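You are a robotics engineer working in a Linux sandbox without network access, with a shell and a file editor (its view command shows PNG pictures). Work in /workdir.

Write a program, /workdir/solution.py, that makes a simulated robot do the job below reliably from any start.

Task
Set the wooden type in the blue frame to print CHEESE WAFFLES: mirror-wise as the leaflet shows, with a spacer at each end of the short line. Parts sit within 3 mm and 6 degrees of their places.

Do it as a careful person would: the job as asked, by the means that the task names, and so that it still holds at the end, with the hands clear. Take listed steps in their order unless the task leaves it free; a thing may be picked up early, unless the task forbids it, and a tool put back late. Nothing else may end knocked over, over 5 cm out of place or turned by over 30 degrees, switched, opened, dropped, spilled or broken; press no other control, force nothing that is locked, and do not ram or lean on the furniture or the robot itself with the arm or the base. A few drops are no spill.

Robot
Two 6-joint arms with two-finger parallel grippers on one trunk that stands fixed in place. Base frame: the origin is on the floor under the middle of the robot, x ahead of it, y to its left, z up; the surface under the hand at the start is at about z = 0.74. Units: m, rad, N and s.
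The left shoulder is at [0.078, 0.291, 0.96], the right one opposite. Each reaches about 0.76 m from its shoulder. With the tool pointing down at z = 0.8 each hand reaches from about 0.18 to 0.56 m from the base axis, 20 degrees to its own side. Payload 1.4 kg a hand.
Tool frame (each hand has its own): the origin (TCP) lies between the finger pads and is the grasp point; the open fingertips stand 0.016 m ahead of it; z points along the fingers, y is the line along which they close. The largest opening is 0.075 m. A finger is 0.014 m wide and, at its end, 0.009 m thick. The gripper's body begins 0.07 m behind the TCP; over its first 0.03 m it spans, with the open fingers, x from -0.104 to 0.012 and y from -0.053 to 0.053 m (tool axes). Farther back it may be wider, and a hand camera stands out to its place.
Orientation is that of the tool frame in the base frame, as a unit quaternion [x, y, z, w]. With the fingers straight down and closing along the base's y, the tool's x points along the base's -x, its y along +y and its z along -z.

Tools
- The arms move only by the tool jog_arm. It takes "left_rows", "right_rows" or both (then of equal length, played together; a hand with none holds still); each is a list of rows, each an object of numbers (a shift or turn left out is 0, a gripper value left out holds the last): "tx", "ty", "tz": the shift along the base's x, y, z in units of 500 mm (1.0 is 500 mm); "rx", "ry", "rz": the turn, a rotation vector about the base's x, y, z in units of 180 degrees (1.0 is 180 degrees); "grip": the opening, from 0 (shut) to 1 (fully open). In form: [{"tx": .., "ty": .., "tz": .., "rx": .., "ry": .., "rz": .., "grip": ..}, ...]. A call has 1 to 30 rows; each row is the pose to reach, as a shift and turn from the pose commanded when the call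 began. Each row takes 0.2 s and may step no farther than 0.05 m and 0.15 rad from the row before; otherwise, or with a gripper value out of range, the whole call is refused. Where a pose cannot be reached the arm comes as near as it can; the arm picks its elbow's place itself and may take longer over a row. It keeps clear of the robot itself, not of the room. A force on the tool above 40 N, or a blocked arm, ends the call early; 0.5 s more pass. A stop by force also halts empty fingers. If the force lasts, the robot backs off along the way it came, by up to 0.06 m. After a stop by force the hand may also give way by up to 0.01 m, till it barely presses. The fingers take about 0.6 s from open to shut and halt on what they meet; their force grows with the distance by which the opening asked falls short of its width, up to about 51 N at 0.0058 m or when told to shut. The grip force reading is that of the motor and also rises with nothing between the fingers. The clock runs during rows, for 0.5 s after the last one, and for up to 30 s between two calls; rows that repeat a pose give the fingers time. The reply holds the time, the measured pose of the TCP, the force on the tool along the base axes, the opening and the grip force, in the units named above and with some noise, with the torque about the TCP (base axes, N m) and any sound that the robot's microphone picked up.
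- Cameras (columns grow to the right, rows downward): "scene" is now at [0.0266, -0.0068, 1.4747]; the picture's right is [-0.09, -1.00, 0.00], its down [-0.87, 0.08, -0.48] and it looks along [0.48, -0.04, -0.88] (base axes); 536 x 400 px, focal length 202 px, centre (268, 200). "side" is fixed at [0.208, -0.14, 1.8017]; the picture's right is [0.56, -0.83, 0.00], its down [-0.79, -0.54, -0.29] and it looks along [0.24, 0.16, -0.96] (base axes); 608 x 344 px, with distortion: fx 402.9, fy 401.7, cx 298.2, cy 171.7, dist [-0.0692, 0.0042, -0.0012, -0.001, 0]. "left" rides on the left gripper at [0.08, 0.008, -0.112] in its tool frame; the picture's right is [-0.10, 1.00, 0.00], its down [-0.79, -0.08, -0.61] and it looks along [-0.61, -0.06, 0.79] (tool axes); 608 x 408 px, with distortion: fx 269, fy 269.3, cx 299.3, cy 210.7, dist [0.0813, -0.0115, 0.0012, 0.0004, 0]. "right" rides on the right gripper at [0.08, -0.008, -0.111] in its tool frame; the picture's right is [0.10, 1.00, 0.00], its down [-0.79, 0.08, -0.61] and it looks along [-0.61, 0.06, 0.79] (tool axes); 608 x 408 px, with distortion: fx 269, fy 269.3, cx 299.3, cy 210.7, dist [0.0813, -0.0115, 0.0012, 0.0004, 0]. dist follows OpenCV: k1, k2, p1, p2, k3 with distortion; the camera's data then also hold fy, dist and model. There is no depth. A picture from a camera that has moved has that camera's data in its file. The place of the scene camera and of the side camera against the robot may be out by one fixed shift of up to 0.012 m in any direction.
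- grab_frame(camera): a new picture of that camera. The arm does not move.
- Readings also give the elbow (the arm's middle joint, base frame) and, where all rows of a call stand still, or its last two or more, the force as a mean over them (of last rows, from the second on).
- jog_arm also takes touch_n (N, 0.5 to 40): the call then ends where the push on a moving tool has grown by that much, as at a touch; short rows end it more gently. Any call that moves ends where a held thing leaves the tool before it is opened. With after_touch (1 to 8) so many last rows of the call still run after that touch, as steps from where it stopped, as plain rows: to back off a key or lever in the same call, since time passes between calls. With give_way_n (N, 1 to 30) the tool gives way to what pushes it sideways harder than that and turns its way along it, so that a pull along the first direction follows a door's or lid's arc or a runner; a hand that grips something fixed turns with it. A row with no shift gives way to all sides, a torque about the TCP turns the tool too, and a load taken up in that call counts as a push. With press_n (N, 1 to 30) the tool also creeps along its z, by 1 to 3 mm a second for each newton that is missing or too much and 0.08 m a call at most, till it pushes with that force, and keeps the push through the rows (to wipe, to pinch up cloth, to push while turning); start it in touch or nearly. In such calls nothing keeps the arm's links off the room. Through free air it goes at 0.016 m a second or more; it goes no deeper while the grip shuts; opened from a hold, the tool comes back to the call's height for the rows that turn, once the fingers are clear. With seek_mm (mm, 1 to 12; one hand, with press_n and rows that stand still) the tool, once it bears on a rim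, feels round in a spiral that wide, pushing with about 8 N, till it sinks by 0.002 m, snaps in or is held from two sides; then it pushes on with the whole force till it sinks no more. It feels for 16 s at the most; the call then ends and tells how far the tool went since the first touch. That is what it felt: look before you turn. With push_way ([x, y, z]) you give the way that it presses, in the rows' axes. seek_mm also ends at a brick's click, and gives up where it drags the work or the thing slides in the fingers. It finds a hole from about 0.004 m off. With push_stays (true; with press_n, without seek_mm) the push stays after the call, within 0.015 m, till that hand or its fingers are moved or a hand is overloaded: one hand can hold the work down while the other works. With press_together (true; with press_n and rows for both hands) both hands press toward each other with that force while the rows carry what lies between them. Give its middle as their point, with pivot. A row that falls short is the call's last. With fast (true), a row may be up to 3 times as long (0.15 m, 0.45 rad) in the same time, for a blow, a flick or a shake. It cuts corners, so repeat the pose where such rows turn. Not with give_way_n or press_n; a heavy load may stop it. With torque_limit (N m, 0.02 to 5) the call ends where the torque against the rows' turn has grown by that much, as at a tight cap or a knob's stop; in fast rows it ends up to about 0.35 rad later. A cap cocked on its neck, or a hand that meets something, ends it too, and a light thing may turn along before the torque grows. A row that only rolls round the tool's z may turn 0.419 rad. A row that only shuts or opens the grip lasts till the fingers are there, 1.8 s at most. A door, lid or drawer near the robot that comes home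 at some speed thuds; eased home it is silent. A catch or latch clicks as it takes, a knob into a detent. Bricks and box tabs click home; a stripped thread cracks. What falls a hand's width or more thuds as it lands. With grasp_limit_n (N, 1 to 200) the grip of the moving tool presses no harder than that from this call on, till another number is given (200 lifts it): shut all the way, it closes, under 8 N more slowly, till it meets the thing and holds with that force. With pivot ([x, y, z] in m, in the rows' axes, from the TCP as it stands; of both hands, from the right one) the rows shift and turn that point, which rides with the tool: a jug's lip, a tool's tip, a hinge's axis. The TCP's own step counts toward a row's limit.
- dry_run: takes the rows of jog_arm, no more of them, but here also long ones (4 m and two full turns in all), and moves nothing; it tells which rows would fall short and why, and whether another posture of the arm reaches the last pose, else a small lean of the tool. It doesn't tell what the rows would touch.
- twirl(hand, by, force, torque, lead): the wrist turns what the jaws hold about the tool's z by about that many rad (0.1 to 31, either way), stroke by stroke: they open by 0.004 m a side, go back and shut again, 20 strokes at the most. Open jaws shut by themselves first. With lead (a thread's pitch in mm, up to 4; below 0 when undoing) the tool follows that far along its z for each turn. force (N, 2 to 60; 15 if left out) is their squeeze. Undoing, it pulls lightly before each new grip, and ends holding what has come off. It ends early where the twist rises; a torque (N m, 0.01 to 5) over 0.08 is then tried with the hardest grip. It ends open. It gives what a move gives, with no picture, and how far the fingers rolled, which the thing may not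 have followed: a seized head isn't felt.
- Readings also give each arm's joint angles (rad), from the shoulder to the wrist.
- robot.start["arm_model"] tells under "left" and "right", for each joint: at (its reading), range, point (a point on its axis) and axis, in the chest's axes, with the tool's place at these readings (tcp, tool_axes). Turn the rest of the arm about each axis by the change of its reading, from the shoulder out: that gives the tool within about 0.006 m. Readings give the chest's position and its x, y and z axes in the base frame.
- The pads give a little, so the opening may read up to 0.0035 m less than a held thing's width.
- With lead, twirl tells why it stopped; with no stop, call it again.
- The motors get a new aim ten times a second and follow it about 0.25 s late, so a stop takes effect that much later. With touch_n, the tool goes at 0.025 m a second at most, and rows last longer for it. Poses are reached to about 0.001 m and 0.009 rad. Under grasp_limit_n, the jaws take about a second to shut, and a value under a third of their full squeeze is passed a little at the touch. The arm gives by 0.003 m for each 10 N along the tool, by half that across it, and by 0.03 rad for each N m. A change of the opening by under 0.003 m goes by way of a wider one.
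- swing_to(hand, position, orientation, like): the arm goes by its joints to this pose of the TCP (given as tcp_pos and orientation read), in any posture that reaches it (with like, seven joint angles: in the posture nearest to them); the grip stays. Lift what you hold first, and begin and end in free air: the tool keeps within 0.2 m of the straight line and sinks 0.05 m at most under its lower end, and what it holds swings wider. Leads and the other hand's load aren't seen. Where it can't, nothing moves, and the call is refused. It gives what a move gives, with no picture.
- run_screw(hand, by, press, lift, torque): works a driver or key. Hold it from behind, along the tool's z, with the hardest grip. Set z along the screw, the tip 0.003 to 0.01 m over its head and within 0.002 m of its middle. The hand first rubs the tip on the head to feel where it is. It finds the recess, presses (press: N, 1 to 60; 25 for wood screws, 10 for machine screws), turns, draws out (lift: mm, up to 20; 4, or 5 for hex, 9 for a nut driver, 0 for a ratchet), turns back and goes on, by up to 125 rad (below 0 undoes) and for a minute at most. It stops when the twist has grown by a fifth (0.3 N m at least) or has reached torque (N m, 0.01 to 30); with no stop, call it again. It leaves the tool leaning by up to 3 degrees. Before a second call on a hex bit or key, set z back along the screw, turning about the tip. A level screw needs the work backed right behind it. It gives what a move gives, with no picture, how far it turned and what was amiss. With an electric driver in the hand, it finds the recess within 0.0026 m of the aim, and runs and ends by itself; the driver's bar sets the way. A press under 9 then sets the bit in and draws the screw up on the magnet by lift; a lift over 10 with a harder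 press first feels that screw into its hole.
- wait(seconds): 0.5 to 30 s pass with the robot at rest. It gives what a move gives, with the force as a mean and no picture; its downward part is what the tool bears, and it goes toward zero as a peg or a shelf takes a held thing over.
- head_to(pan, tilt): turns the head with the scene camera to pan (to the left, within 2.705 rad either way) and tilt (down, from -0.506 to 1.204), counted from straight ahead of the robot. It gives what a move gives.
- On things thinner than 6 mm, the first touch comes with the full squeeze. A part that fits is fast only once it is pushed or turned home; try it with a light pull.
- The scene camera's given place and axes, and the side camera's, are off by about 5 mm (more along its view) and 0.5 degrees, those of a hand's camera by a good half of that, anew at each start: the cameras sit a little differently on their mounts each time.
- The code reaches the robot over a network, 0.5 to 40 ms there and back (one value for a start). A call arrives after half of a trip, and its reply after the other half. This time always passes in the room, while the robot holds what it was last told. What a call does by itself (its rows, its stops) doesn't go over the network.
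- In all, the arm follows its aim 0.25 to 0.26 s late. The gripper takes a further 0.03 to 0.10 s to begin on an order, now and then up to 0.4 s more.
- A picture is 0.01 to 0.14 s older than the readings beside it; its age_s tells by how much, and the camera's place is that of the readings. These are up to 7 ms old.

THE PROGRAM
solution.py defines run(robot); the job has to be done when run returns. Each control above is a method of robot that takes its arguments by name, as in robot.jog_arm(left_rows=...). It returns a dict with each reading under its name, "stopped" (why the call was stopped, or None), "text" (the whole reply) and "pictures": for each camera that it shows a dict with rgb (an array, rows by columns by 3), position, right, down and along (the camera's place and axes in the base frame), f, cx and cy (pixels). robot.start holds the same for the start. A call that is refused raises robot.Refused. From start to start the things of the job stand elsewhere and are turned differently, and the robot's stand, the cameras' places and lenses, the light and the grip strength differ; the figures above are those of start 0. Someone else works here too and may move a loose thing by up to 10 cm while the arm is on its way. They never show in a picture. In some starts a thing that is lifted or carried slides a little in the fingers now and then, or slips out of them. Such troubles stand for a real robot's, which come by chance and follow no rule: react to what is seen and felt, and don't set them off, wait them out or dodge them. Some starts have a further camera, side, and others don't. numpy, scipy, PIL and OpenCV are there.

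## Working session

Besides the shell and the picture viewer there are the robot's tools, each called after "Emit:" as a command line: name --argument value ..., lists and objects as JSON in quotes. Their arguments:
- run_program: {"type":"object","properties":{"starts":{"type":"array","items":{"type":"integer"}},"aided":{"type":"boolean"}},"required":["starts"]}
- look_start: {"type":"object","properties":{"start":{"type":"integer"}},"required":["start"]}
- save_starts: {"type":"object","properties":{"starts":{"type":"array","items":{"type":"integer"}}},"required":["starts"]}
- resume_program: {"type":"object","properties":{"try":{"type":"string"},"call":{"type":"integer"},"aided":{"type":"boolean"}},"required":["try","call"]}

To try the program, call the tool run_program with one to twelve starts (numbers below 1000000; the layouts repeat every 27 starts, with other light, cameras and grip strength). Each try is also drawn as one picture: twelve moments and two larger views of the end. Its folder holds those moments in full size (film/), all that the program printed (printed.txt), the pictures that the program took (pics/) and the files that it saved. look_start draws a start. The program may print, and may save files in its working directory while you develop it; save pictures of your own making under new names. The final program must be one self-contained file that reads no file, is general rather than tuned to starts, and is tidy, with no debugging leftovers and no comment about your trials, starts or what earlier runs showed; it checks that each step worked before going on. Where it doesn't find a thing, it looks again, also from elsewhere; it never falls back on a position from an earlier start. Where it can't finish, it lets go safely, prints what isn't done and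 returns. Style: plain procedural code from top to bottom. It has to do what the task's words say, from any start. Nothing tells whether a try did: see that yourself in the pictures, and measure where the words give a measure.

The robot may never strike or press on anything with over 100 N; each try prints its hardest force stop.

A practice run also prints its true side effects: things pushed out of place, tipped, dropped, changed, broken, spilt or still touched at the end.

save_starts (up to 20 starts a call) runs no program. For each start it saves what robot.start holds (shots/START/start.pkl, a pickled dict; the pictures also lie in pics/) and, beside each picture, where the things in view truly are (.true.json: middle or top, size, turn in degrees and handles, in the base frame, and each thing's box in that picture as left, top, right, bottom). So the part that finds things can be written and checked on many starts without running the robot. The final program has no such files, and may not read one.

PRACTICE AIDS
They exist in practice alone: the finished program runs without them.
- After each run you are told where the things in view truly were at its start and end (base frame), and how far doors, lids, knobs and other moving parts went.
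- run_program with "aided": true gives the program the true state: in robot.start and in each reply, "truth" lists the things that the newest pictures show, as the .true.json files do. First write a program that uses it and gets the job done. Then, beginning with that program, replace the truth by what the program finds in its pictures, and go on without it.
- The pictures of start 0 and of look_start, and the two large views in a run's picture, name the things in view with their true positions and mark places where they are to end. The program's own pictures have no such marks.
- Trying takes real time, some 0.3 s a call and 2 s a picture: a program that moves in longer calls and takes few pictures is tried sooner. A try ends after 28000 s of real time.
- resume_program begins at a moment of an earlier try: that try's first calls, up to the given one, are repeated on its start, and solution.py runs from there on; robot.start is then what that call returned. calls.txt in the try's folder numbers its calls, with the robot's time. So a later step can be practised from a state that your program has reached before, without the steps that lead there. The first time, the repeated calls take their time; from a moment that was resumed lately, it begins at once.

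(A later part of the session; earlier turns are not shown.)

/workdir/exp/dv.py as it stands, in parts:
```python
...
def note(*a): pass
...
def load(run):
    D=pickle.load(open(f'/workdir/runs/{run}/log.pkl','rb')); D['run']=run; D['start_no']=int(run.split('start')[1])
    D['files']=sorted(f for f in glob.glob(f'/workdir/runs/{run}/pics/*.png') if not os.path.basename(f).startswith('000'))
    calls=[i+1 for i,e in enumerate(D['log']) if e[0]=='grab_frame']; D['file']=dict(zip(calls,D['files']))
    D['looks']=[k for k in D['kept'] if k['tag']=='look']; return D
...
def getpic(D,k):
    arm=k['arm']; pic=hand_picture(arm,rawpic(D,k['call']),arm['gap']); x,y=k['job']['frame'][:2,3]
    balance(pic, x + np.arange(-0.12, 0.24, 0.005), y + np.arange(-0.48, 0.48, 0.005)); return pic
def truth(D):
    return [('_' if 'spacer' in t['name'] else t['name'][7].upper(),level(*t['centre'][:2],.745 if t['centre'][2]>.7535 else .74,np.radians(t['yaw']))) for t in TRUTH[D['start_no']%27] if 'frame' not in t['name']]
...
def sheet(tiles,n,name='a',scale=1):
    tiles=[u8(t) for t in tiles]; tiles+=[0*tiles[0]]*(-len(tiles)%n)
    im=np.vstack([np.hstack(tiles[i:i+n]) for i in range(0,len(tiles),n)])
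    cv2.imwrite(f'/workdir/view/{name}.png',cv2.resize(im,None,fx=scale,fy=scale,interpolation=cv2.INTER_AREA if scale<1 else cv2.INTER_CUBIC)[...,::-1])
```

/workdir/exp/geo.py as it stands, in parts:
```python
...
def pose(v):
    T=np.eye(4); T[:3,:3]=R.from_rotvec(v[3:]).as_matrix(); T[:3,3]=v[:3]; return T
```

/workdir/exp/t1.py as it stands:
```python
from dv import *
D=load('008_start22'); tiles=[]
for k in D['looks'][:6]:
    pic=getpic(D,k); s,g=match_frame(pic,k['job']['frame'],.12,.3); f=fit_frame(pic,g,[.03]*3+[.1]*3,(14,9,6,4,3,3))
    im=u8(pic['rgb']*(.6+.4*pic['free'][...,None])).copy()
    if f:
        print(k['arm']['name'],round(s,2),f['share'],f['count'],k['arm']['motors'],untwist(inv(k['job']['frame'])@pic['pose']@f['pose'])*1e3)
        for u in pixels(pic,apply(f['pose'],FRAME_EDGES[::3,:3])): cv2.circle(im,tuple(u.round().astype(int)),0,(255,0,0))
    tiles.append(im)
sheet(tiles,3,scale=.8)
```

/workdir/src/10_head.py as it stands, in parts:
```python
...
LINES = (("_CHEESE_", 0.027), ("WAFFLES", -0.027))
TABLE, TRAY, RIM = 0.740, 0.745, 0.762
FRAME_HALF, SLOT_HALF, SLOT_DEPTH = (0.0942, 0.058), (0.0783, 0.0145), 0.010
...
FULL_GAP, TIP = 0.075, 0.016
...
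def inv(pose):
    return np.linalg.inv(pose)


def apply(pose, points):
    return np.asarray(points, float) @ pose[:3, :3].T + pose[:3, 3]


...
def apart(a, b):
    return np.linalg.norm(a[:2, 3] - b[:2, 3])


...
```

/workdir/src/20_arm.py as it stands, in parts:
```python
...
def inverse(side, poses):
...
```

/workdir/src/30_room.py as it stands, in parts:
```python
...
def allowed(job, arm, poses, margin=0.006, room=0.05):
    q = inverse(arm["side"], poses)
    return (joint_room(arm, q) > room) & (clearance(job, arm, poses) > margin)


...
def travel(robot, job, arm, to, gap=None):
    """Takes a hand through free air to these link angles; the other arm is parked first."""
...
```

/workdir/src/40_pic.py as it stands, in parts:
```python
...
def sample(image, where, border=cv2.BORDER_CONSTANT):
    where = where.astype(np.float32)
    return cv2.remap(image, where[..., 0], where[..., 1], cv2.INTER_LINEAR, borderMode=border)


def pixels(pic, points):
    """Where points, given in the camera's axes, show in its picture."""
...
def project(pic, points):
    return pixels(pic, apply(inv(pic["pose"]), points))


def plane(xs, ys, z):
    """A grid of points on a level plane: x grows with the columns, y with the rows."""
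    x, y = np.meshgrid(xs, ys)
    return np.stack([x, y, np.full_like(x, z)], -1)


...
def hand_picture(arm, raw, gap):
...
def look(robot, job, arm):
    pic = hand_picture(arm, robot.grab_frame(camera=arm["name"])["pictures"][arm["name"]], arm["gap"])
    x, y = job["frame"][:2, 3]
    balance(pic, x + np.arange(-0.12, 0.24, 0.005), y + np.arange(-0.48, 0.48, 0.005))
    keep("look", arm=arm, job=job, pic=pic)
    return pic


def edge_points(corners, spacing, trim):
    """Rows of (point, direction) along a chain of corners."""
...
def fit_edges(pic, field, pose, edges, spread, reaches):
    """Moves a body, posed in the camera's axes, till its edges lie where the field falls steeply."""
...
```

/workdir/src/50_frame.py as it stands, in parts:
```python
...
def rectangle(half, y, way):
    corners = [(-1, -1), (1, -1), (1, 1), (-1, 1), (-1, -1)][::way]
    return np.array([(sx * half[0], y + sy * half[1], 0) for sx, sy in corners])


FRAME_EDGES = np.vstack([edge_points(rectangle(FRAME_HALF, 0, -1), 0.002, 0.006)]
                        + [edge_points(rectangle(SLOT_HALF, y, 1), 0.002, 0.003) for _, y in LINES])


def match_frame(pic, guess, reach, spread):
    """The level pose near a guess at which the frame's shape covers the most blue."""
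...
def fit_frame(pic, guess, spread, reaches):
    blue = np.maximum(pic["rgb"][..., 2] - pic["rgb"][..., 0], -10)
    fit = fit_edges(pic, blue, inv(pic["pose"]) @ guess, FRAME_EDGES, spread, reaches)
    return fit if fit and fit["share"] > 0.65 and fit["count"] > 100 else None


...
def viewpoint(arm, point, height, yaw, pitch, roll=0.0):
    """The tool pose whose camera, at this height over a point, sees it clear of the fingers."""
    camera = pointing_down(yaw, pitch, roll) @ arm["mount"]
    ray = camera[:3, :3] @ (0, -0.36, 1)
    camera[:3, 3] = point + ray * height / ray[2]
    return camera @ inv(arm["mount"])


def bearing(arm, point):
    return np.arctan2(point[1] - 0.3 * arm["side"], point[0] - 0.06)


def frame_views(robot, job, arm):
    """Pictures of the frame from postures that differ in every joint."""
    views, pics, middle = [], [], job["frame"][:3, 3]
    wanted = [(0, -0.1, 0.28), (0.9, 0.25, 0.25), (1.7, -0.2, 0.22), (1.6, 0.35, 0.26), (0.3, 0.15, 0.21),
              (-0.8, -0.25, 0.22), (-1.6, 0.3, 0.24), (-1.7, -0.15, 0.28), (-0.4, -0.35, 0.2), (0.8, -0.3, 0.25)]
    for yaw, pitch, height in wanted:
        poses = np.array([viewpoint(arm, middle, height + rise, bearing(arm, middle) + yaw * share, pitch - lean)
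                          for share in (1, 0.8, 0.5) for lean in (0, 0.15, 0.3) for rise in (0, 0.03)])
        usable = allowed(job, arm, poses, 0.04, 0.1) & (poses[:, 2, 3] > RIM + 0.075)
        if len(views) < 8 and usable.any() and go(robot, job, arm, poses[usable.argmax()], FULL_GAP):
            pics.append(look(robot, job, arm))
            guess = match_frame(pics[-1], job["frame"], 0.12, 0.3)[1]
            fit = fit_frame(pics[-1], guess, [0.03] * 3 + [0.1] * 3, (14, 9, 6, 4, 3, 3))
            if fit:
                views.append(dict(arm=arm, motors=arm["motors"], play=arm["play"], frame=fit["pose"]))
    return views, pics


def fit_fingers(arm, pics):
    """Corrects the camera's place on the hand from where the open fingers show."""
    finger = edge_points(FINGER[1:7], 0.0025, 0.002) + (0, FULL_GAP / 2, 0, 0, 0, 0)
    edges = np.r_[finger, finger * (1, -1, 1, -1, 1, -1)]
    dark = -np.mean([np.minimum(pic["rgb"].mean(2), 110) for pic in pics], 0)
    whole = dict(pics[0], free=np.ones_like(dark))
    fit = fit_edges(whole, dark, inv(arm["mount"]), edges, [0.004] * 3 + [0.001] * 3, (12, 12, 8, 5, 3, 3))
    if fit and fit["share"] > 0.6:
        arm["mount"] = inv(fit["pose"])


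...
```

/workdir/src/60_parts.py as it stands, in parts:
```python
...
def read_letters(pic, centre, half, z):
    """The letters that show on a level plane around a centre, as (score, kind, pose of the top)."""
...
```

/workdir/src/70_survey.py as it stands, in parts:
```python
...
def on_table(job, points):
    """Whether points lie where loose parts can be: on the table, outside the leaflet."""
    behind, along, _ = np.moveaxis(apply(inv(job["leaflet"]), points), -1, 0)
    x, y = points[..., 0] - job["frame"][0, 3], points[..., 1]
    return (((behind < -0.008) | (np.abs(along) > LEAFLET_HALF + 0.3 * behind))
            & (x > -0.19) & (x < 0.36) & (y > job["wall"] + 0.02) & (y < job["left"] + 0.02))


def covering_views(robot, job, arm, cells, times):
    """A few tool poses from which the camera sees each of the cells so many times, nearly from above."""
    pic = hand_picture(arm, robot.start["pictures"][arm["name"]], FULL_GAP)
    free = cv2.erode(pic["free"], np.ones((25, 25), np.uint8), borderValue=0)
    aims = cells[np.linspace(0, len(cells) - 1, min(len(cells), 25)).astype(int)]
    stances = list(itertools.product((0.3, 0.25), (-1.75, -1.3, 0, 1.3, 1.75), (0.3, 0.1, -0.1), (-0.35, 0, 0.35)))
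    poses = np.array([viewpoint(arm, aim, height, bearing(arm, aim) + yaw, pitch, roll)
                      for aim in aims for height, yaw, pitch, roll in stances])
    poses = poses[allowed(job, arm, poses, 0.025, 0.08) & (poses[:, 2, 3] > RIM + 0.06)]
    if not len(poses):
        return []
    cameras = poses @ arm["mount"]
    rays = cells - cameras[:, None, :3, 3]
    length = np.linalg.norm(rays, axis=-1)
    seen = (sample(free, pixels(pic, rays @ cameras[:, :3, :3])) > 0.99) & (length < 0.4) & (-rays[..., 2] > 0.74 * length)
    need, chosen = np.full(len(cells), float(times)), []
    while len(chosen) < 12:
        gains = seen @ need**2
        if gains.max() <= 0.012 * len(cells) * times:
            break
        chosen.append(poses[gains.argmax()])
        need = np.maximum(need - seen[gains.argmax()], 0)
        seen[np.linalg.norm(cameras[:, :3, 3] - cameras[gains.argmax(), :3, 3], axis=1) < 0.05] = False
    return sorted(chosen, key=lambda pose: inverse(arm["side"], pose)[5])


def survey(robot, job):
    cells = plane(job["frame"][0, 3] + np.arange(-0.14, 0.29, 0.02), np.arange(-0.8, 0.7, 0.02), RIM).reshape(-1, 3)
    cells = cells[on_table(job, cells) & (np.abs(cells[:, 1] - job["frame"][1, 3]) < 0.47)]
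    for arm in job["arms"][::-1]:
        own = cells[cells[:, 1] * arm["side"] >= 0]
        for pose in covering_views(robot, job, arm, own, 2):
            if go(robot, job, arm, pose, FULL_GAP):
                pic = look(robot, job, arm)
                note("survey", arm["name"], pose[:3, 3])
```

View /workdir/view/a.png

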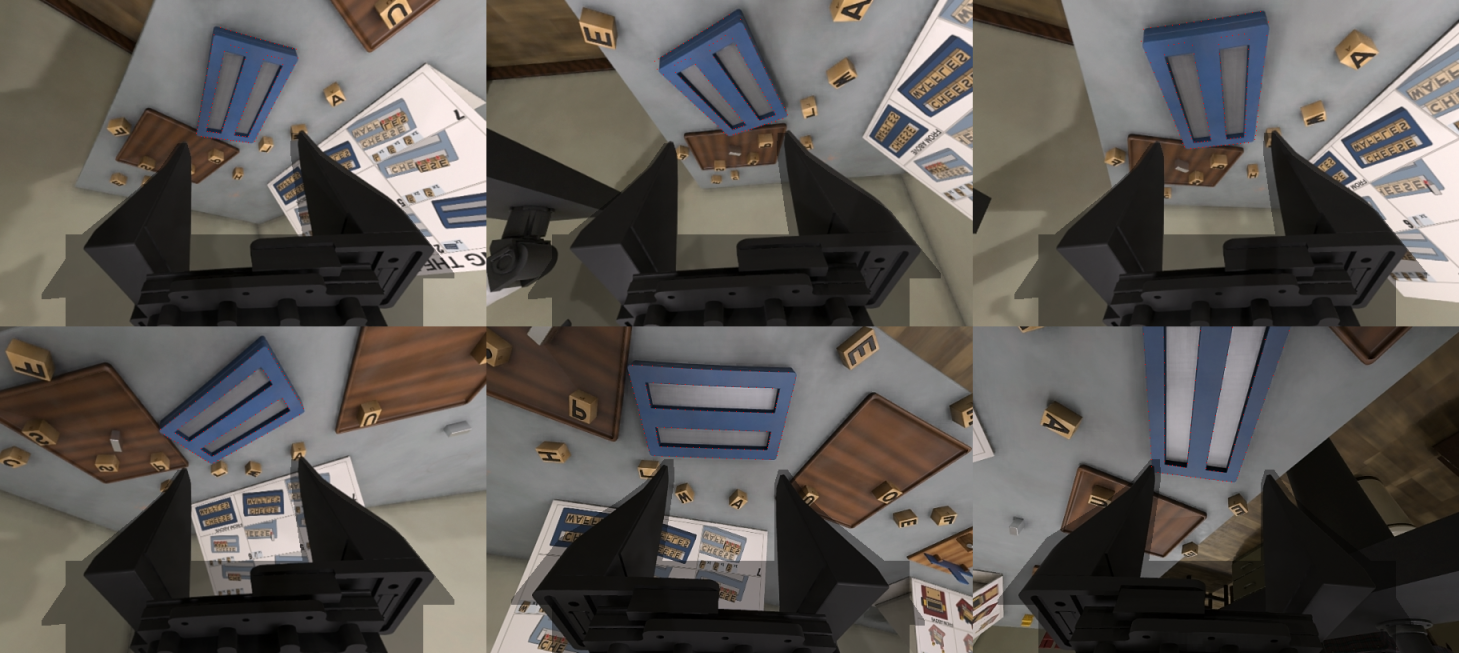

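```bash
cd /workdir/src; python3 - <<'E'
s=open('50_frame.py').read()
s=s.replace('''FRAME_EDGES = np.vstack([edge_points(rectangle(FRAME_HALF, 0, -1), 0.002, 0.006)]
                        + [edge_points(rectangle(SLOT_HALF, y, 1), 0.002, 0.003) for _, y in LINES])
''','''OUTER_EDGES = edge_points(rectangle(FRAME_HALF, 0, -1), 0.002, 0.006)
SLOT_EDGES = np.vstack([edge_points(rectangle(SLOT_HALF, y, 1), 0.002, 0.003) for _, y in LINES])
''')
s=s.replace('''    blue = np.maximum(pic["rgb"][..., 2] - pic["rgb"][..., 0], -10)
    fit = fit_edges(pic, blue, inv(pic["pose"]) @ guess, FRAME_EDGES, spread, reaches)
''','''    """Fits the edges of the frame's top, but for those beyond which its equally blue sides show."""
    eye = (inv(guess) @ pic["pose"])[:3, 3]
    sharp = np.cross(OUTER_EDGES[:, 3:], eye - OUTER_EDGES[:, :3])[:, 2] < 0.005
    blue = np.maximum(pic["rgb"][..., 2] - pic["rgb"][..., 0], -10)
    fit = fit_edges(pic, blue, inv(pic["pose"]) @ guess, np.r_[OUTER_EDGES[sharp], SLOT_EDGES], spread, reaches)
''')
a=s.index("def frame_views("); b=s.index("def fit_fingers")
s=s[:a]+'''def vantages(robot, job, arm, aims, points, margin):
    """Free tool poses over the aims, and for each of them which of the points its camera sees well."""
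    stances = list(itertools.product((0.3, 0.24), (-1.75, -1.3, -0.6, 0, 0.6, 1.3, 1.75), (0.3, 0.05, -0.2), (-0.35, 0, 0.35)))
    poses = np.array([viewpoint(arm, aim, height, bearing(arm, aim) + yaw, pitch, roll)
                      for aim in aims for height, yaw, pitch, roll in stances])
    poses = poses[allowed(job, arm, poses, margin, 0.08) & (poses[:, 2, 3] > RIM + 0.04 + margin)]
    if not len(poses):
        return poses, np.zeros((0, len(points)), bool)
    pic = hand_picture(arm, robot.start["pictures"][arm["name"]], FULL_GAP)
    free = cv2.erode(pic["free"], np.ones((25, 25), np.uint8), borderValue=0)
    cameras = poses @ arm["mount"]
    rays = points - cameras[:, None, :3, 3]
    length = np.linalg.norm(rays, axis=-1)
    clear = sample(free, pixels(pic, rays @ cameras[:, :3, :3])) > 0.99
    return poses, clear & (length < 0.4) & (-rays[..., 2] > 0.68 * length)


def frame_views(robot, job, arm):
    """Pictures of the frame from postures that differ from one another in every joint."""
    aims = job["frame"][:3, 3] + plane((-0.12, -0.06, 0), arm["side"] * np.array((0, 0.06, 0.12)), 0).reshape(-1, 3)
    poses, seen = vantages(robot, job, arm, aims, apply(job["frame"], SLOT_EDGES[::8, :3]), 0.035)
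    share = seen.mean(1)
    postures = inverse(arm["side"], poses[share >= min(0.9, share.max(initial=0) - 0.15)])
    chosen, views, pics = list(postures[:1]), [], []
    while len(chosen) < min(8, len(postures)):
        unlike = np.linalg.norm((postures[:, None] - chosen) * (2, 2, 1.5, 1.5, 1.5, 0.7), axis=2).min(1)
        chosen.append(postures[unlike.argmax()])
    for posture in sorted(chosen, key=lambda q: q[5]):
        if travel(robot, job, arm, posture, FULL_GAP):
            pics.append(look(robot, job, arm))
            guess = match_frame(pics[-1], job["frame"], 0.12, 0.3)[1]
            fit = fit_frame(pics[-1], guess, [0.03] * 3 + [0.1] * 3, (14, 9, 6, 4, 3, 3))
            if fit:
                views.append(dict(arm=arm, motors=arm["motors"], play=arm["play"], frame=fit["pose"]))
    return views, pics


'''+s[b:]
open('50_frame.py','w').write(s)
s=open('70_survey.py').read()
a=s.index("    pic = hand_picture(arm, robot.start"); b=s.index("def survey(")
s=s[:a]+'''    aims = cells[np.linspace(0, len(cells) - 1, min(len(cells), 25)).astype(int)]
    poses, seen = vantages(robot, job, arm, aims, cells, 0.025)
    eyes = (poses @ arm["mount"])[:, :3, 3]
    need, chosen = np.full(len(cells), float(times)), []
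    while len(poses) and len(chosen) < 10:
        gains = seen @ need**2
        best = gains.argmax()
        if gains[best] <= 0.015 * len(cells) * times:
            break
        chosen.append(poses[best])
        need = np.maximum(need - seen[best], 0)
        seen[np.linalg.norm(eyes - eyes[best], axis=1) < 0.05] = False
    return sorted(chosen, key=lambda pose: inverse(arm["side"], pose)[5])


'''+s[b:]
s=s.replace('''                note("survey", arm["name"], pose[:3, 3])\n''','')
open('70_survey.py','w').write(s)
E
cd ../exp; sed -i 's/FRAME_EDGES/SLOT_EDGES/' t1.py; python3 t1.py; cat > t2.py <<'E'
from dv import *
tiles=[]
for run in ['008_start10','008_start5','008_start22']:
    D=load(run); T=truth(D); ks=[k for k in D['looks'] if k['arm']['offset'].any()]; found={i:[] for i in range(len(T))}; extra=[]; t0=time.time()
    for k in ks:
        pic=getpic(D,k); job=k['job']; c=job['frame'][:2,3]+(.08,0)
        for s,kind,top in read_letters(pic,c,(.28,.55),TABLE+.0255):
            if not on_table(job,top[:3,3]): continue
            d=[apart(top,P) for _,P in T]; i=int(np.argmin(d))
            if d[i]<.025: found[i].append(f"{kind if kind!=T[i][0] else ''}{s:.2f}/{d[i]*1e3:.0f}")
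            else: extra.append((kind,round(float(s),2),top[:2,3]))
        for kind,P in T:
            if kind=='_':
                u=project(pic,apply(P,[0,0,.02]))
                if 20<u[0]<588 and 20<u[1]<388 and pic['free'][int(u[1]),int(u[0])] and np.linalg.norm(pic['pose'][:3,3]-P[:3,3])<.42:
                    tiles.append(cv2.resize(cv2.getRectSubPix(pic['rgb'],(70,70),tuple(u)),None,fx=2,fy=2,interpolation=cv2.INTER_CUBIC))
    print(run,(time.time()-t0)/len(ks))
    for i in found: print('  ',T[i][0],' '.join(found[i]))
    print('   extra',[(a,b) for a,b,c in extra])
sheet(tiles,10)
E
python3 t2.py
```

```text
left 0.64 1.0 356 [-0.76  0.65  1.02  1.08  0.01  0.01] [ 13.8    1.66   7.63  -8.18 -30.33  -2.13]
left 0.62 1.0 356 [-0.5   0.93  0.71  1.22  0.47  1.  ] [ 14.73   4.83   5.52  -0.68 -23.24  -6.27]
left 0.64 1.0 406 [-0.67  0.79  1.07  0.83  0.22  0.45] [ 14.58   0.58   8.91 -10.87 -29.06  -8.87]
left 0.49 1.0 356 [-0.95  0.88  0.7   1.24 -0.32 -0.77] [ 15.37  -5.65   6.62 -21.66 -40.45  -6.63]
right 0.75 0.9405940594059405 385 [ 0.39  0.82  0.84  1.39 -0.02  0.  ] [ 9.19  3.9   3.96 -4.8   8.9  26.33]
right 0.71 0.96 343 [ 0.36  0.88  0.92  1.39 -0.2  -1.73] [ 3.76  9.56  3.71 14.67 36.57 20.25]
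008_start10 0.5571792274713516
   C 0.82/2 0.90/3 0.95/4
   H 0.79/4 0.93/4 0.89/5 0.87/5 0.93/5
   E 0.87/1 0.89/2 0.85/2 0.93/3 0.83/10
   E 0.84/3 0.92/6 0.88/4 0.93/4 0.92/3 0.93/6 0.90/7
   S 0.94/1 0.70/0 0.95/5 0.93/3 0.96/5 0.69/13
   E F0.64/12 0.92/4 0.93/5 0.89/3
   W 0.93/7 0.92/8 0.92/6 0.91/7 0.91/9 0.93/10 0.90/8 0.89/6
   A 0.94/5 0.91/6 0.92/7 0.94/7 0.91/9 0.91/9 0.78/7 0.89/6
   F 0.93/2 0.92/0 0.93/5 0.83/10
   F 0.94/2 0.91/9 P0.73/9 0.93/5
   L 0.96/4 0.91/2 0.95/4 0.83/11 0.80/2
   E 0.94/5 0.89/5 0.93/4 L0.62/19 0.89/5 0.88/3
   S 0.89/4 0.92/4 0.95/2 0.92/3 0.87/8
   _ 
   _ L0.62/10 L0.63/9 L0.61/13 L0.66/1 L0.63/5 L0.64/14 L0.64/11
   extra [('L', 0.82), ('L', 0.67), ('L', 0.66), ('L', 0.62), ('L', 0.61), ('L', 0.61), ('L', 0.6), ('P', 0.92), ('L', 0.75), ('L', 0.68), ('L', 0.67), ('L', 0.67), ('L', 0.66), ('F', 0.65), ('L', 0.65), ('L', 0.64), ('L', 0.64), ('L', 0.63), ('L', 0.63), ('L', 0.63), ('L', 0.63), ('L', 0.62), ('L', 0.61), ('U', 0.91), ('L', 0.7), ('L', 0.69), ('L', 0.62), ('L', 0.81), ('L', 0.8), ('L', 0.72), ('L', 0.69), ('L', 0.67), ('L', 0.66), ('L', 0.64), ('L', 0.64), ('L', 0.63), ('L', 0.63), ('F', 0.63), ('L', 0.62), ('L', 0.62), ('A', 0.62), ('L', 0.62), ('L', 0.61), ('L', 0.61), ('L', 0.69), ('L', 0.66), ('F', 0.66), ('L', 0.65), ('L', 0.63), ('L', 0.62), ('L', 0.62), ('L', 0.61), ('U', 0.89), ('P', 0.88), ('L', 0.72), ('L', 0.68), ('L', 0.67), ('L', 0.67), ('L', 0.63), ('L', 0.63), ('L', 0.63), ('L', 0.62), ('L', 0.62), ('L', 0.61), ('L', 0.61), ('F', 0.61), ('P', 0.94), ('L', 0.72), ('L', 0.68), ('L', 0.67), ('L', 0.66), ('L', 0.62), ('P', 0.93), ('L', 0.84), ('L', 0.83), ('L', 0.76), ('L', 0.71), ('L', 0.7), ('L', 0.69), ('L', 0.68), ('L', 0.68), ('L', 0.68), ('L', 0.67), ('L', 0.67), ('L', 0.67), ('L', 0.66), ('L', 0.66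), ('L', 0.66), ('L', 0.65), ('L', 0.64), ('L', 0.64), ('L', 0.63), ('L', 0.63), ('L', 0.63), ('L', 0.63), ('L', 0.63), ('L', 0.63), ('L', 0.61), ('P', 0.91), ('U', 0.94), ('L', 0.84), ('L', 0.71), ('L', 0.7), ('L', 0.69), ('L', 0.64), ('L', 0.64), ('L', 0.63), ('L', 0.63), ('L', 0.63), ('L', 0.62), ('L', 0.62), ('L', 0.62), ('L', 0.61), ('L', 0.61), ('L', 0.61), ('L', 0.61), ('O', 0.93), ('U', 0.86), ('L', 0.74), ('L', 0.73), ('L', 0.73), ('L', 0.68), ('L', 0.68), ('L', 0.68), ('L', 0.68), ('L', 0.67), ('L', 0.66), ('L', 0.62), ('L', 0.62), ('L', 0.61), ('O', 0.94), ('U', 0.92), ('L', 0.79), ('L', 0.77), ('L', 0.76), ('C', 0.73), ('L', 0.69), ('L', 0.67), ('L', 0.66), ('L', 0.65), ('L', 0.64), ('L', 0.64), ('L', 0.63), ('L', 0.62), ('L', 0.62), ('O', 0.96), ('L', 0.71), ('L', 0.66), ('L', 0.64), ('L', 0.64), ('L', 0.63), ('L', 0.62), ('L', 0.61), ('L', 0.61), ('U', 0.92), ('L', 0.78), ('P', 0.74), ('L', 0.73), ('L', 0.7), ('L', 0.69), ('L', 0.67), ('L', 0.65), ('L', 0.65), ('L', 0.65), ('L', 0.64), ('L', 0.64), ('L', 0.64), ('L', 0.64), ('L', 0.62), ('L', 0.62), ('L', 0.62), ('L', 0.61), ('L', 0.6), ('L', 0.6), ('O', 0.95), ('L', 0.66), ('L', 0.66), ('L', 0.63), ('L', 0.62), ('L', 0.62), ('O', 0.9), ('U', 0.86), ('L', 0.79), ('L', 0.76), ('L', 0.73), ('L', 0.71), ('L', 0.68), ('L', 0.68), ('L', 0.67), ('L', 0.67), ('L', 0.66), ('L', 0.64), ('L', 0.64), ('L', 0.63), ('F', 0.61)]
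008_start5 0.5480040841632419
   C 0.93/9 0.88/11 0.92/12 0.95/8 0.92/2 0.92/4 0.92/6
   H E0.61/3 0.91/8 0.94/10 0.86/7 0.87/8
   E 0.86/12 0.90/16 0.88/15 0.91/6 0.94/4 0.94/2
   E 0.91/11 0.93/6 0.85/7 0.92/7 0.70/13 0.90/2
   S 0.94/5 0.92/10 0.90/9 0.94/5 0.86/1
   E 0.91/12 0.90/15 0.92/15 0.90/4 0.89/5 0.88/2
   W 0.93/11 0.91/11 0.89/9
   A 0.87/15 0.94/4 0.92/2 0.92/8 0.95/9 0.93/6 0.93/6
   F 0.93/9 0.71/8 0.91/11 0.92/12 0.88/3
   F 0.92/11 C0.62/4 0.93/7 0.92/11 0.90/10 0.91/9
   L 0.91/10 0.66/21 0.91/4 0.66/20 0.92/8 0.91/10 0.65/15 0.92/6 0.87/3
   E 0.88/11 0.93/11 0.88/9 0.68/12 0.85/10
   S 0.93/11 0.93/11 0.92/9 0.88/11 0.88/6
   _ L0.64/19 L0.60/17
   _ 
   extra [('L', 0.65), ('L', 0.62), ('L', 0.62), ('L', 0.61), ('L', 0.6), ('P', 0.91), ('L', 0.73), ('L', 0.73), ('L', 0.69), ('L', 0.67), ('L', 0.66), ('L', 0.66), ('L', 0.65), ('L', 0.64), ('L', 0.64), ('L', 0.64), ('L', 0.63), ('L', 0.63), ('L', 0.62), ('L', 0.61), ('L', 0.61), ('A', 0.61), ('F', 0.6), ('L', 0.6), ('L', 0.6), ('P', 0.9), ('L', 0.84), ('U', 0.82), ('L', 0.78), ('L', 0.75), ('L', 0.68), ('L', 0.67), ('L', 0.67), ('L', 0.62), ('L', 0.61), ('L', 0.61), ('L', 0.61), ('L', 0.6), ('P', 0.93), ('L', 0.81), ('L', 0.79), ('L', 0.71), ('L', 0.68), ('L', 0.66), ('L', 0.66), ('L', 0.66), ('L', 0.63), ('F', 0.62), ('L', 0.62), ('L', 0.62), ('L', 0.61), ('L', 0.61), ('L', 0.61), ('P', 0.95), ('L', 0.81), ('L', 0.78), ('L', 0.68), ('L', 0.67), ('L', 0.66), ('L', 0.66), ('L', 0.65), ('L', 0.63), ('L', 0.62), ('L', 0.61), ('L', 0.8), ('L', 0.75), ('L', 0.74), ('L', 0.71), ('L', 0.65), ('L', 0.64), ('L', 0.64), ('L', 0.64), ('L', 0.64), ('L', 0.62), ('F', 0.62), ('L', 0.62), ('P', 0.81), ('L', 0.7), ('L', 0.69), ('L', 0.67), ('L', 0.65), ('L', 0.63), ('F', 0.61), ('L', 0.61), ('L', 0.8), ('L', 0.77),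 ('L', 0.73), ('L', 0.72), ('L', 0.67), ('L', 0.66), ('L', 0.66), ('L', 0.66), ('L', 0.65), ('L', 0.65), ('L', 0.64), ('L', 0.63), ('L', 0.6), ('O', 0.93), ('L', 0.84), ('L', 0.79), ('L', 0.73), ('L', 0.73), ('L', 0.72), ('L', 0.7), ('L', 0.7), ('L', 0.69), ('L', 0.68), ('L', 0.67), ('L', 0.67), ('L', 0.66), ('L', 0.66), ('L', 0.64), ('L', 0.63), ('L', 0.62), ('L', 0.62), ('L', 0.6), ('O', 0.95), ('U', 0.94), ('L', 0.7), ('L', 0.66), ('L', 0.66), ('L', 0.65), ('L', 0.64), ('L', 0.63), ('L', 0.63), ('L', 0.63), ('L', 0.63), ('L', 0.62), ('L', 0.61), ('L', 0.61), ('L', 0.61), ('L', 0.6), ('F', 0.6), ('O', 0.94), ('L', 0.85), ('L', 0.8), ('L', 0.72), ('L', 0.69), ('L', 0.68), ('L', 0.67), ('L', 0.67), ('L', 0.67), ('L', 0.66), ('L', 0.65), ('L', 0.64), ('L', 0.63), ('L', 0.62), ('L', 0.62), ('L', 0.62), ('L', 0.6), ('O', 0.9), ('L', 0.77), ('L', 0.76), ('L', 0.72), ('L', 0.69), ('L', 0.69), ('L', 0.66), ('L', 0.65), ('L', 0.65), ('L', 0.64), ('L', 0.63), ('L', 0.63), ('L', 0.62), ('L', 0.62), ('L', 0.61), ('L', 0.61), ('L', 0.61), ('U', 0.88), ('L', 0.8), ('L', 0.72), ('L', 0.71), ('L', 0.7), ('L', 0.7), ('L', 0.68), ('L', 0.68), ('L', 0.67), ('L', 0.66), ('L', 0.66), ('L', 0.65), ('L', 0.64), ('L', 0.64), ('L', 0.64), ('L', 0.64), ('L', 0.63), ('L', 0.62), ('L', 0.62), ('L', 0.62), ('L', 0.62), ('L', 0.62), ('F', 0.61), ('L', 0.61), ('L', 0.61), ('L', 0.61), ('U', 0.93), ('L', 0.73), ('L', 0.72), ('L', 0.7), ('L', 0.66), ('L', 0.66), ('L', 0.65), ('F', 0.64), ('L', 0.64), ('L', 0.63), ('L', 0.62), ('L', 0.62), ('L', 0.62), ('F', 0.61), ('L', 0.6), ('U', 0.94), ('O', 0.92), ('L', 0.79), ('L', 0.78), ('L', 0.76), ('L', 0.74), ('L', 0.7), ('L', 0.66), ('L', 0.66), ('L', 0.66), ('L', 0.65), ('L', 0.65), ('L', 0.64), ('L', 0.64), ('L', 0.64), ('L', 0.64), ('L', 0.64), ('L', 0.64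), ('L', 0.63), ('L', 0.62), ('L', 0.62), ('L', 0.62), ('L', 0.62), ('L', 0.62), ('L', 0.61), ('L', 0.61), ('L', 0.61), ('L', 0.61), ('L', 0.61), ('L', 0.61), ('L', 0.6), ('U', 0.89), ('L', 0.82), ('L', 0.71), ('L', 0.68), ('L', 0.67), ('L', 0.67), ('L', 0.66), ('L', 0.66), ('L', 0.66), ('L', 0.65), ('L', 0.65), ('L', 0.64), ('L', 0.64), ('L', 0.64), ('L', 0.63), ('L', 0.63), ('L', 0.62), ('F', 0.61), ('O', 0.94), ('L', 0.79), ('L', 0.73), ('L', 0.61), ('L', 0.61), ('L', 0.6), ('L', 0.6)]
008_start22 0.4585443205303616
   C 0.92/23 0.92/21 0.91/23
   H L0.64/24
   E 0.89/18 0.88/16 0.94/14
   E 0.88/20 0.91/20 0.88/22
   S 0.93/25 0.82/24 0.93/22 0.93/24 0.88/24
   E 0.94/23 0.94/19 0.87/20 0.88/19 0.93/17
   W L0.65/13
   A 0.96/21 0.95/23 0.89/22
   F 0.87/17 0.94/16
   F 0.90/24 0.88/18 0.93/17
   L 
   E L0.66/17 0.89/13 L0.61/18 0.91/14 0.92/12 0.65/9 0.64/13
   S 0.94/21 0.91/20 0.89/18 0.89/20 0.90/21 L0.60/23 0.94/20 L0.69/25
   _ 
   _ 
   extra [('H', 0.94), ('C', 0.89), ('L', 0.75), ('L', 0.7), ('L', 0.66), ('L', 0.65), ('L', 0.65), ('L', 0.64), ('L', 0.63), ('L', 0.63), ('L', 0.61), ('L', 0.6), ('A', 0.96), ('W', 0.92), ('L', 0.9), ('P', 0.9), ('L', 0.81), ('L', 0.67), ('L', 0.61), ('L', 0.61), ('L', 0.61), ('L', 0.61), ('P', 0.94), ('H', 0.9), ('L', 0.76), ('L', 0.7), ('L', 0.69), ('L', 0.65), ('L', 0.65), ('L', 0.65), ('F', 0.65), ('L', 0.65), ('L', 0.64), ('L', 0.64), ('L', 0.63), ('L', 0.62), ('L', 0.62), ('L', 0.61), ('L', 0.61), ('L', 0.61), ('L', 0.6), ('A', 0.95), ('L', 0.91), ('W', 0.89), ('L', 0.65), ('L', 0.62), ('L', 0.61), ('L', 0.61), ('L', 0.6), ('L', 0.64), ('L', 0.61), ('L', 0.6), ('L', 0.95), ('W', 0.92), ('H', 0.89), ('P', 0.87), ('L', 0.82), ('L', 0.78), ('L', 0.73), ('L', 0.7), ('L', 0.68), ('L', 0.67), ('L', 0.65), ('L', 0.65), ('L', 0.64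), ('L', 0.63), ('L', 0.63), ('L', 0.61), ('L', 0.61), ('L', 0.64), ('L', 0.64), ('F', 0.63), ('L', 0.61), ('F', 0.6), ('L', 0.95), ('H', 0.95), ('W', 0.94), ('P', 0.89), ('L', 0.8), ('L', 0.8), ('L', 0.71), ('L', 0.69), ('L', 0.67), ('L', 0.67), ('L', 0.64), ('L', 0.64), ('L', 0.64), ('L', 0.62), ('L', 0.61), ('W', 0.92), ('A', 0.91), ('L', 0.62), ('L', 0.83), ('L', 0.66), ('L', 0.64), ('L', 0.64), ('L', 0.63), ('L', 0.61), ('L', 0.61), ('L', 0.61), ('L', 0.81), ('L', 0.73), ('L', 0.67), ('L', 0.66), ('L', 0.65), ('L', 0.64), ('L', 0.64), ('L', 0.64), ('L', 0.64), ('L', 0.64), ('L', 0.64), ('L', 0.63), ('L', 0.62), ('L', 0.6), ('A', 0.92), ('U', 0.85), ('W', 0.85), ('L', 0.81), ('L', 0.71), ('L', 0.7), ('L', 0.69), ('L', 0.68), ('L', 0.64), ('L', 0.64), ('L', 0.63), ('L', 0.63), ('L', 0.63), ('L', 0.62), ('L', 0.62), ('L', 0.61), ('L', 0.61), ('F', 0.6), ('O', 0.9), ('L', 0.85), ('L', 0.74), ('L', 0.71), ('L', 0.68), ('L', 0.67), ('L', 0.65), ('L', 0.65), ('L', 0.64), ('L', 0.64), ('L', 0.62), ('L', 0.61), ('L', 0.61), ('L', 0.61), ('L', 0.61), ('O', 0.91), ('L', 0.76), ('L', 0.7), ('L', 0.7), ('L', 0.69), ('L', 0.68), ('L', 0.68), ('L', 0.66), ('L', 0.66), ('L', 0.66), ('L', 0.65), ('L', 0.65), ('L', 0.63), ('L', 0.61), ('L', 0.61), ('O', 0.94), ('U', 0.92), ('W', 0.9), ('L', 0.89), ('L', 0.87), ('H', 0.83), ('L', 0.73), ('L', 0.71), ('L', 0.7), ('L', 0.68), ('L', 0.67), ('L', 0.67), ('L', 0.66), ('L', 0.66), ('L', 0.66), ('L', 0.66), ('L', 0.65), ('L', 0.64), ('L', 0.64), ('L', 0.64), ('L', 0.64), ('L', 0.63), ('L', 0.63), ('L', 0.63), ('L', 0.63), ('L', 0.62), ('O', 0.93), ('W', 0.91), ('L', 0.74), ('L', 0.74), ('L', 0.73), ('L', 0.68), ('L', 0.67), ('L', 0.67), ('L', 0.67), ('L', 0.66), ('L', 0.66), ('L', 0.66), ('L', 0.64), ('L', 0.63), ('O', 0.95), ('A', 0.89), ('U',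 0.86), ('W', 0.79), ('L', 0.72), ('L', 0.67), ('L', 0.66), ('L', 0.66), ('L', 0.65), ('L', 0.64), ('L', 0.64), ('L', 0.63), ('L', 0.62), ('L', 0.62), ('F', 0.61), ('L', 0.62)]
```

View /workdir/view/a.png

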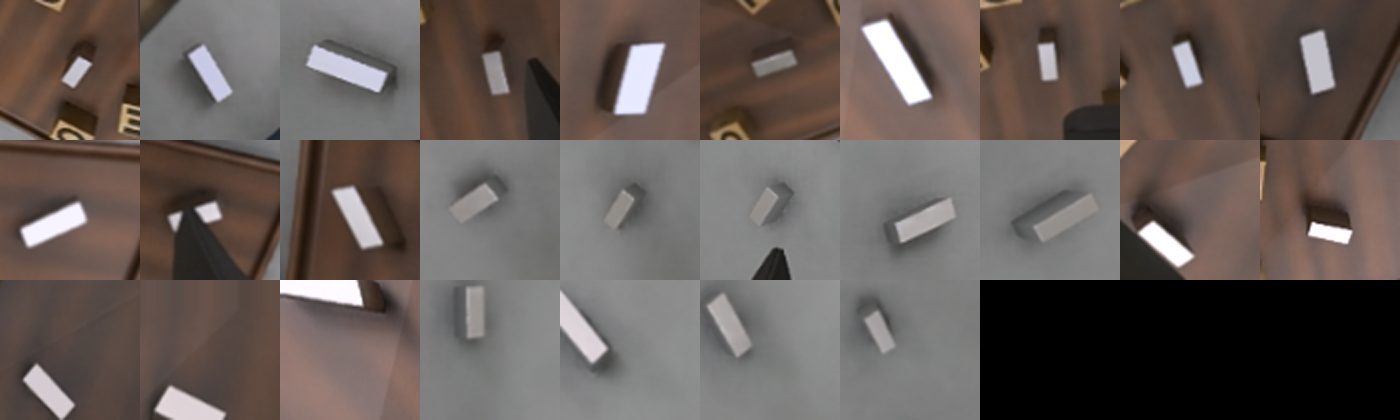

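```bash
cd /workdir && ls && ls src exp runs && wc -l src/*
```

```text
build.py
exp
pics
runs
shots
solution.py
src
start0
view
exp:
__pycache__
a1.py
a2.py
a3.py
a4.py
a5.py
a6.py
a7.py
close.pkl
core.py
devtail.py
dv.py
f1.py
f2.py
fit2_006_start0.pkl
fit2_006_start27.pkl
fit2_006_start54.pkl
fit2_006_start81.pkl
fit_005_start0.pkl
fit_005_start26.pkl
fit_006_start0.pkl
fit_006_start27.pkl
fit_006_start54.pkl
fit_006_start81.pkl
fr.py
fr2.py
g1.py
g2.py
g3.py
g4.py
g5.py
geo.py
k1.py
k2.py
kin.py
m1.py
m2.py
means.pkl
o1.txt
o2.txt
probe6.py
s1.py
s2.py
t1.py
t2.py
t_room.py
truth.pkl
v1.py
v2.py
vis.py

runs:
003_start1
004_start0
005_start0
005_start26
006_start0
006_start27
006_start54
006_start81
007_start1
007_start10
007_start12
007_start15
007_start16
007_start17
007_start22
007_start24
007_start4
007_start5
007_start8
007_start9
008_start10
008_start15
008_start22
008_start5

src:
10_head.py
20_arm.py
30_room.py
40_pic.py
50_frame.py
60_parts.py
70_survey.py
90_run.py
   97 src/10_head.py
  150 src/20_arm.py
   83 src/30_room.py
  124 src/40_pic.py
  187 src/50_frame.py
  177 src/60_parts.py
   37 src/70_survey.py
   11 src/90_run.py
  866 total
```

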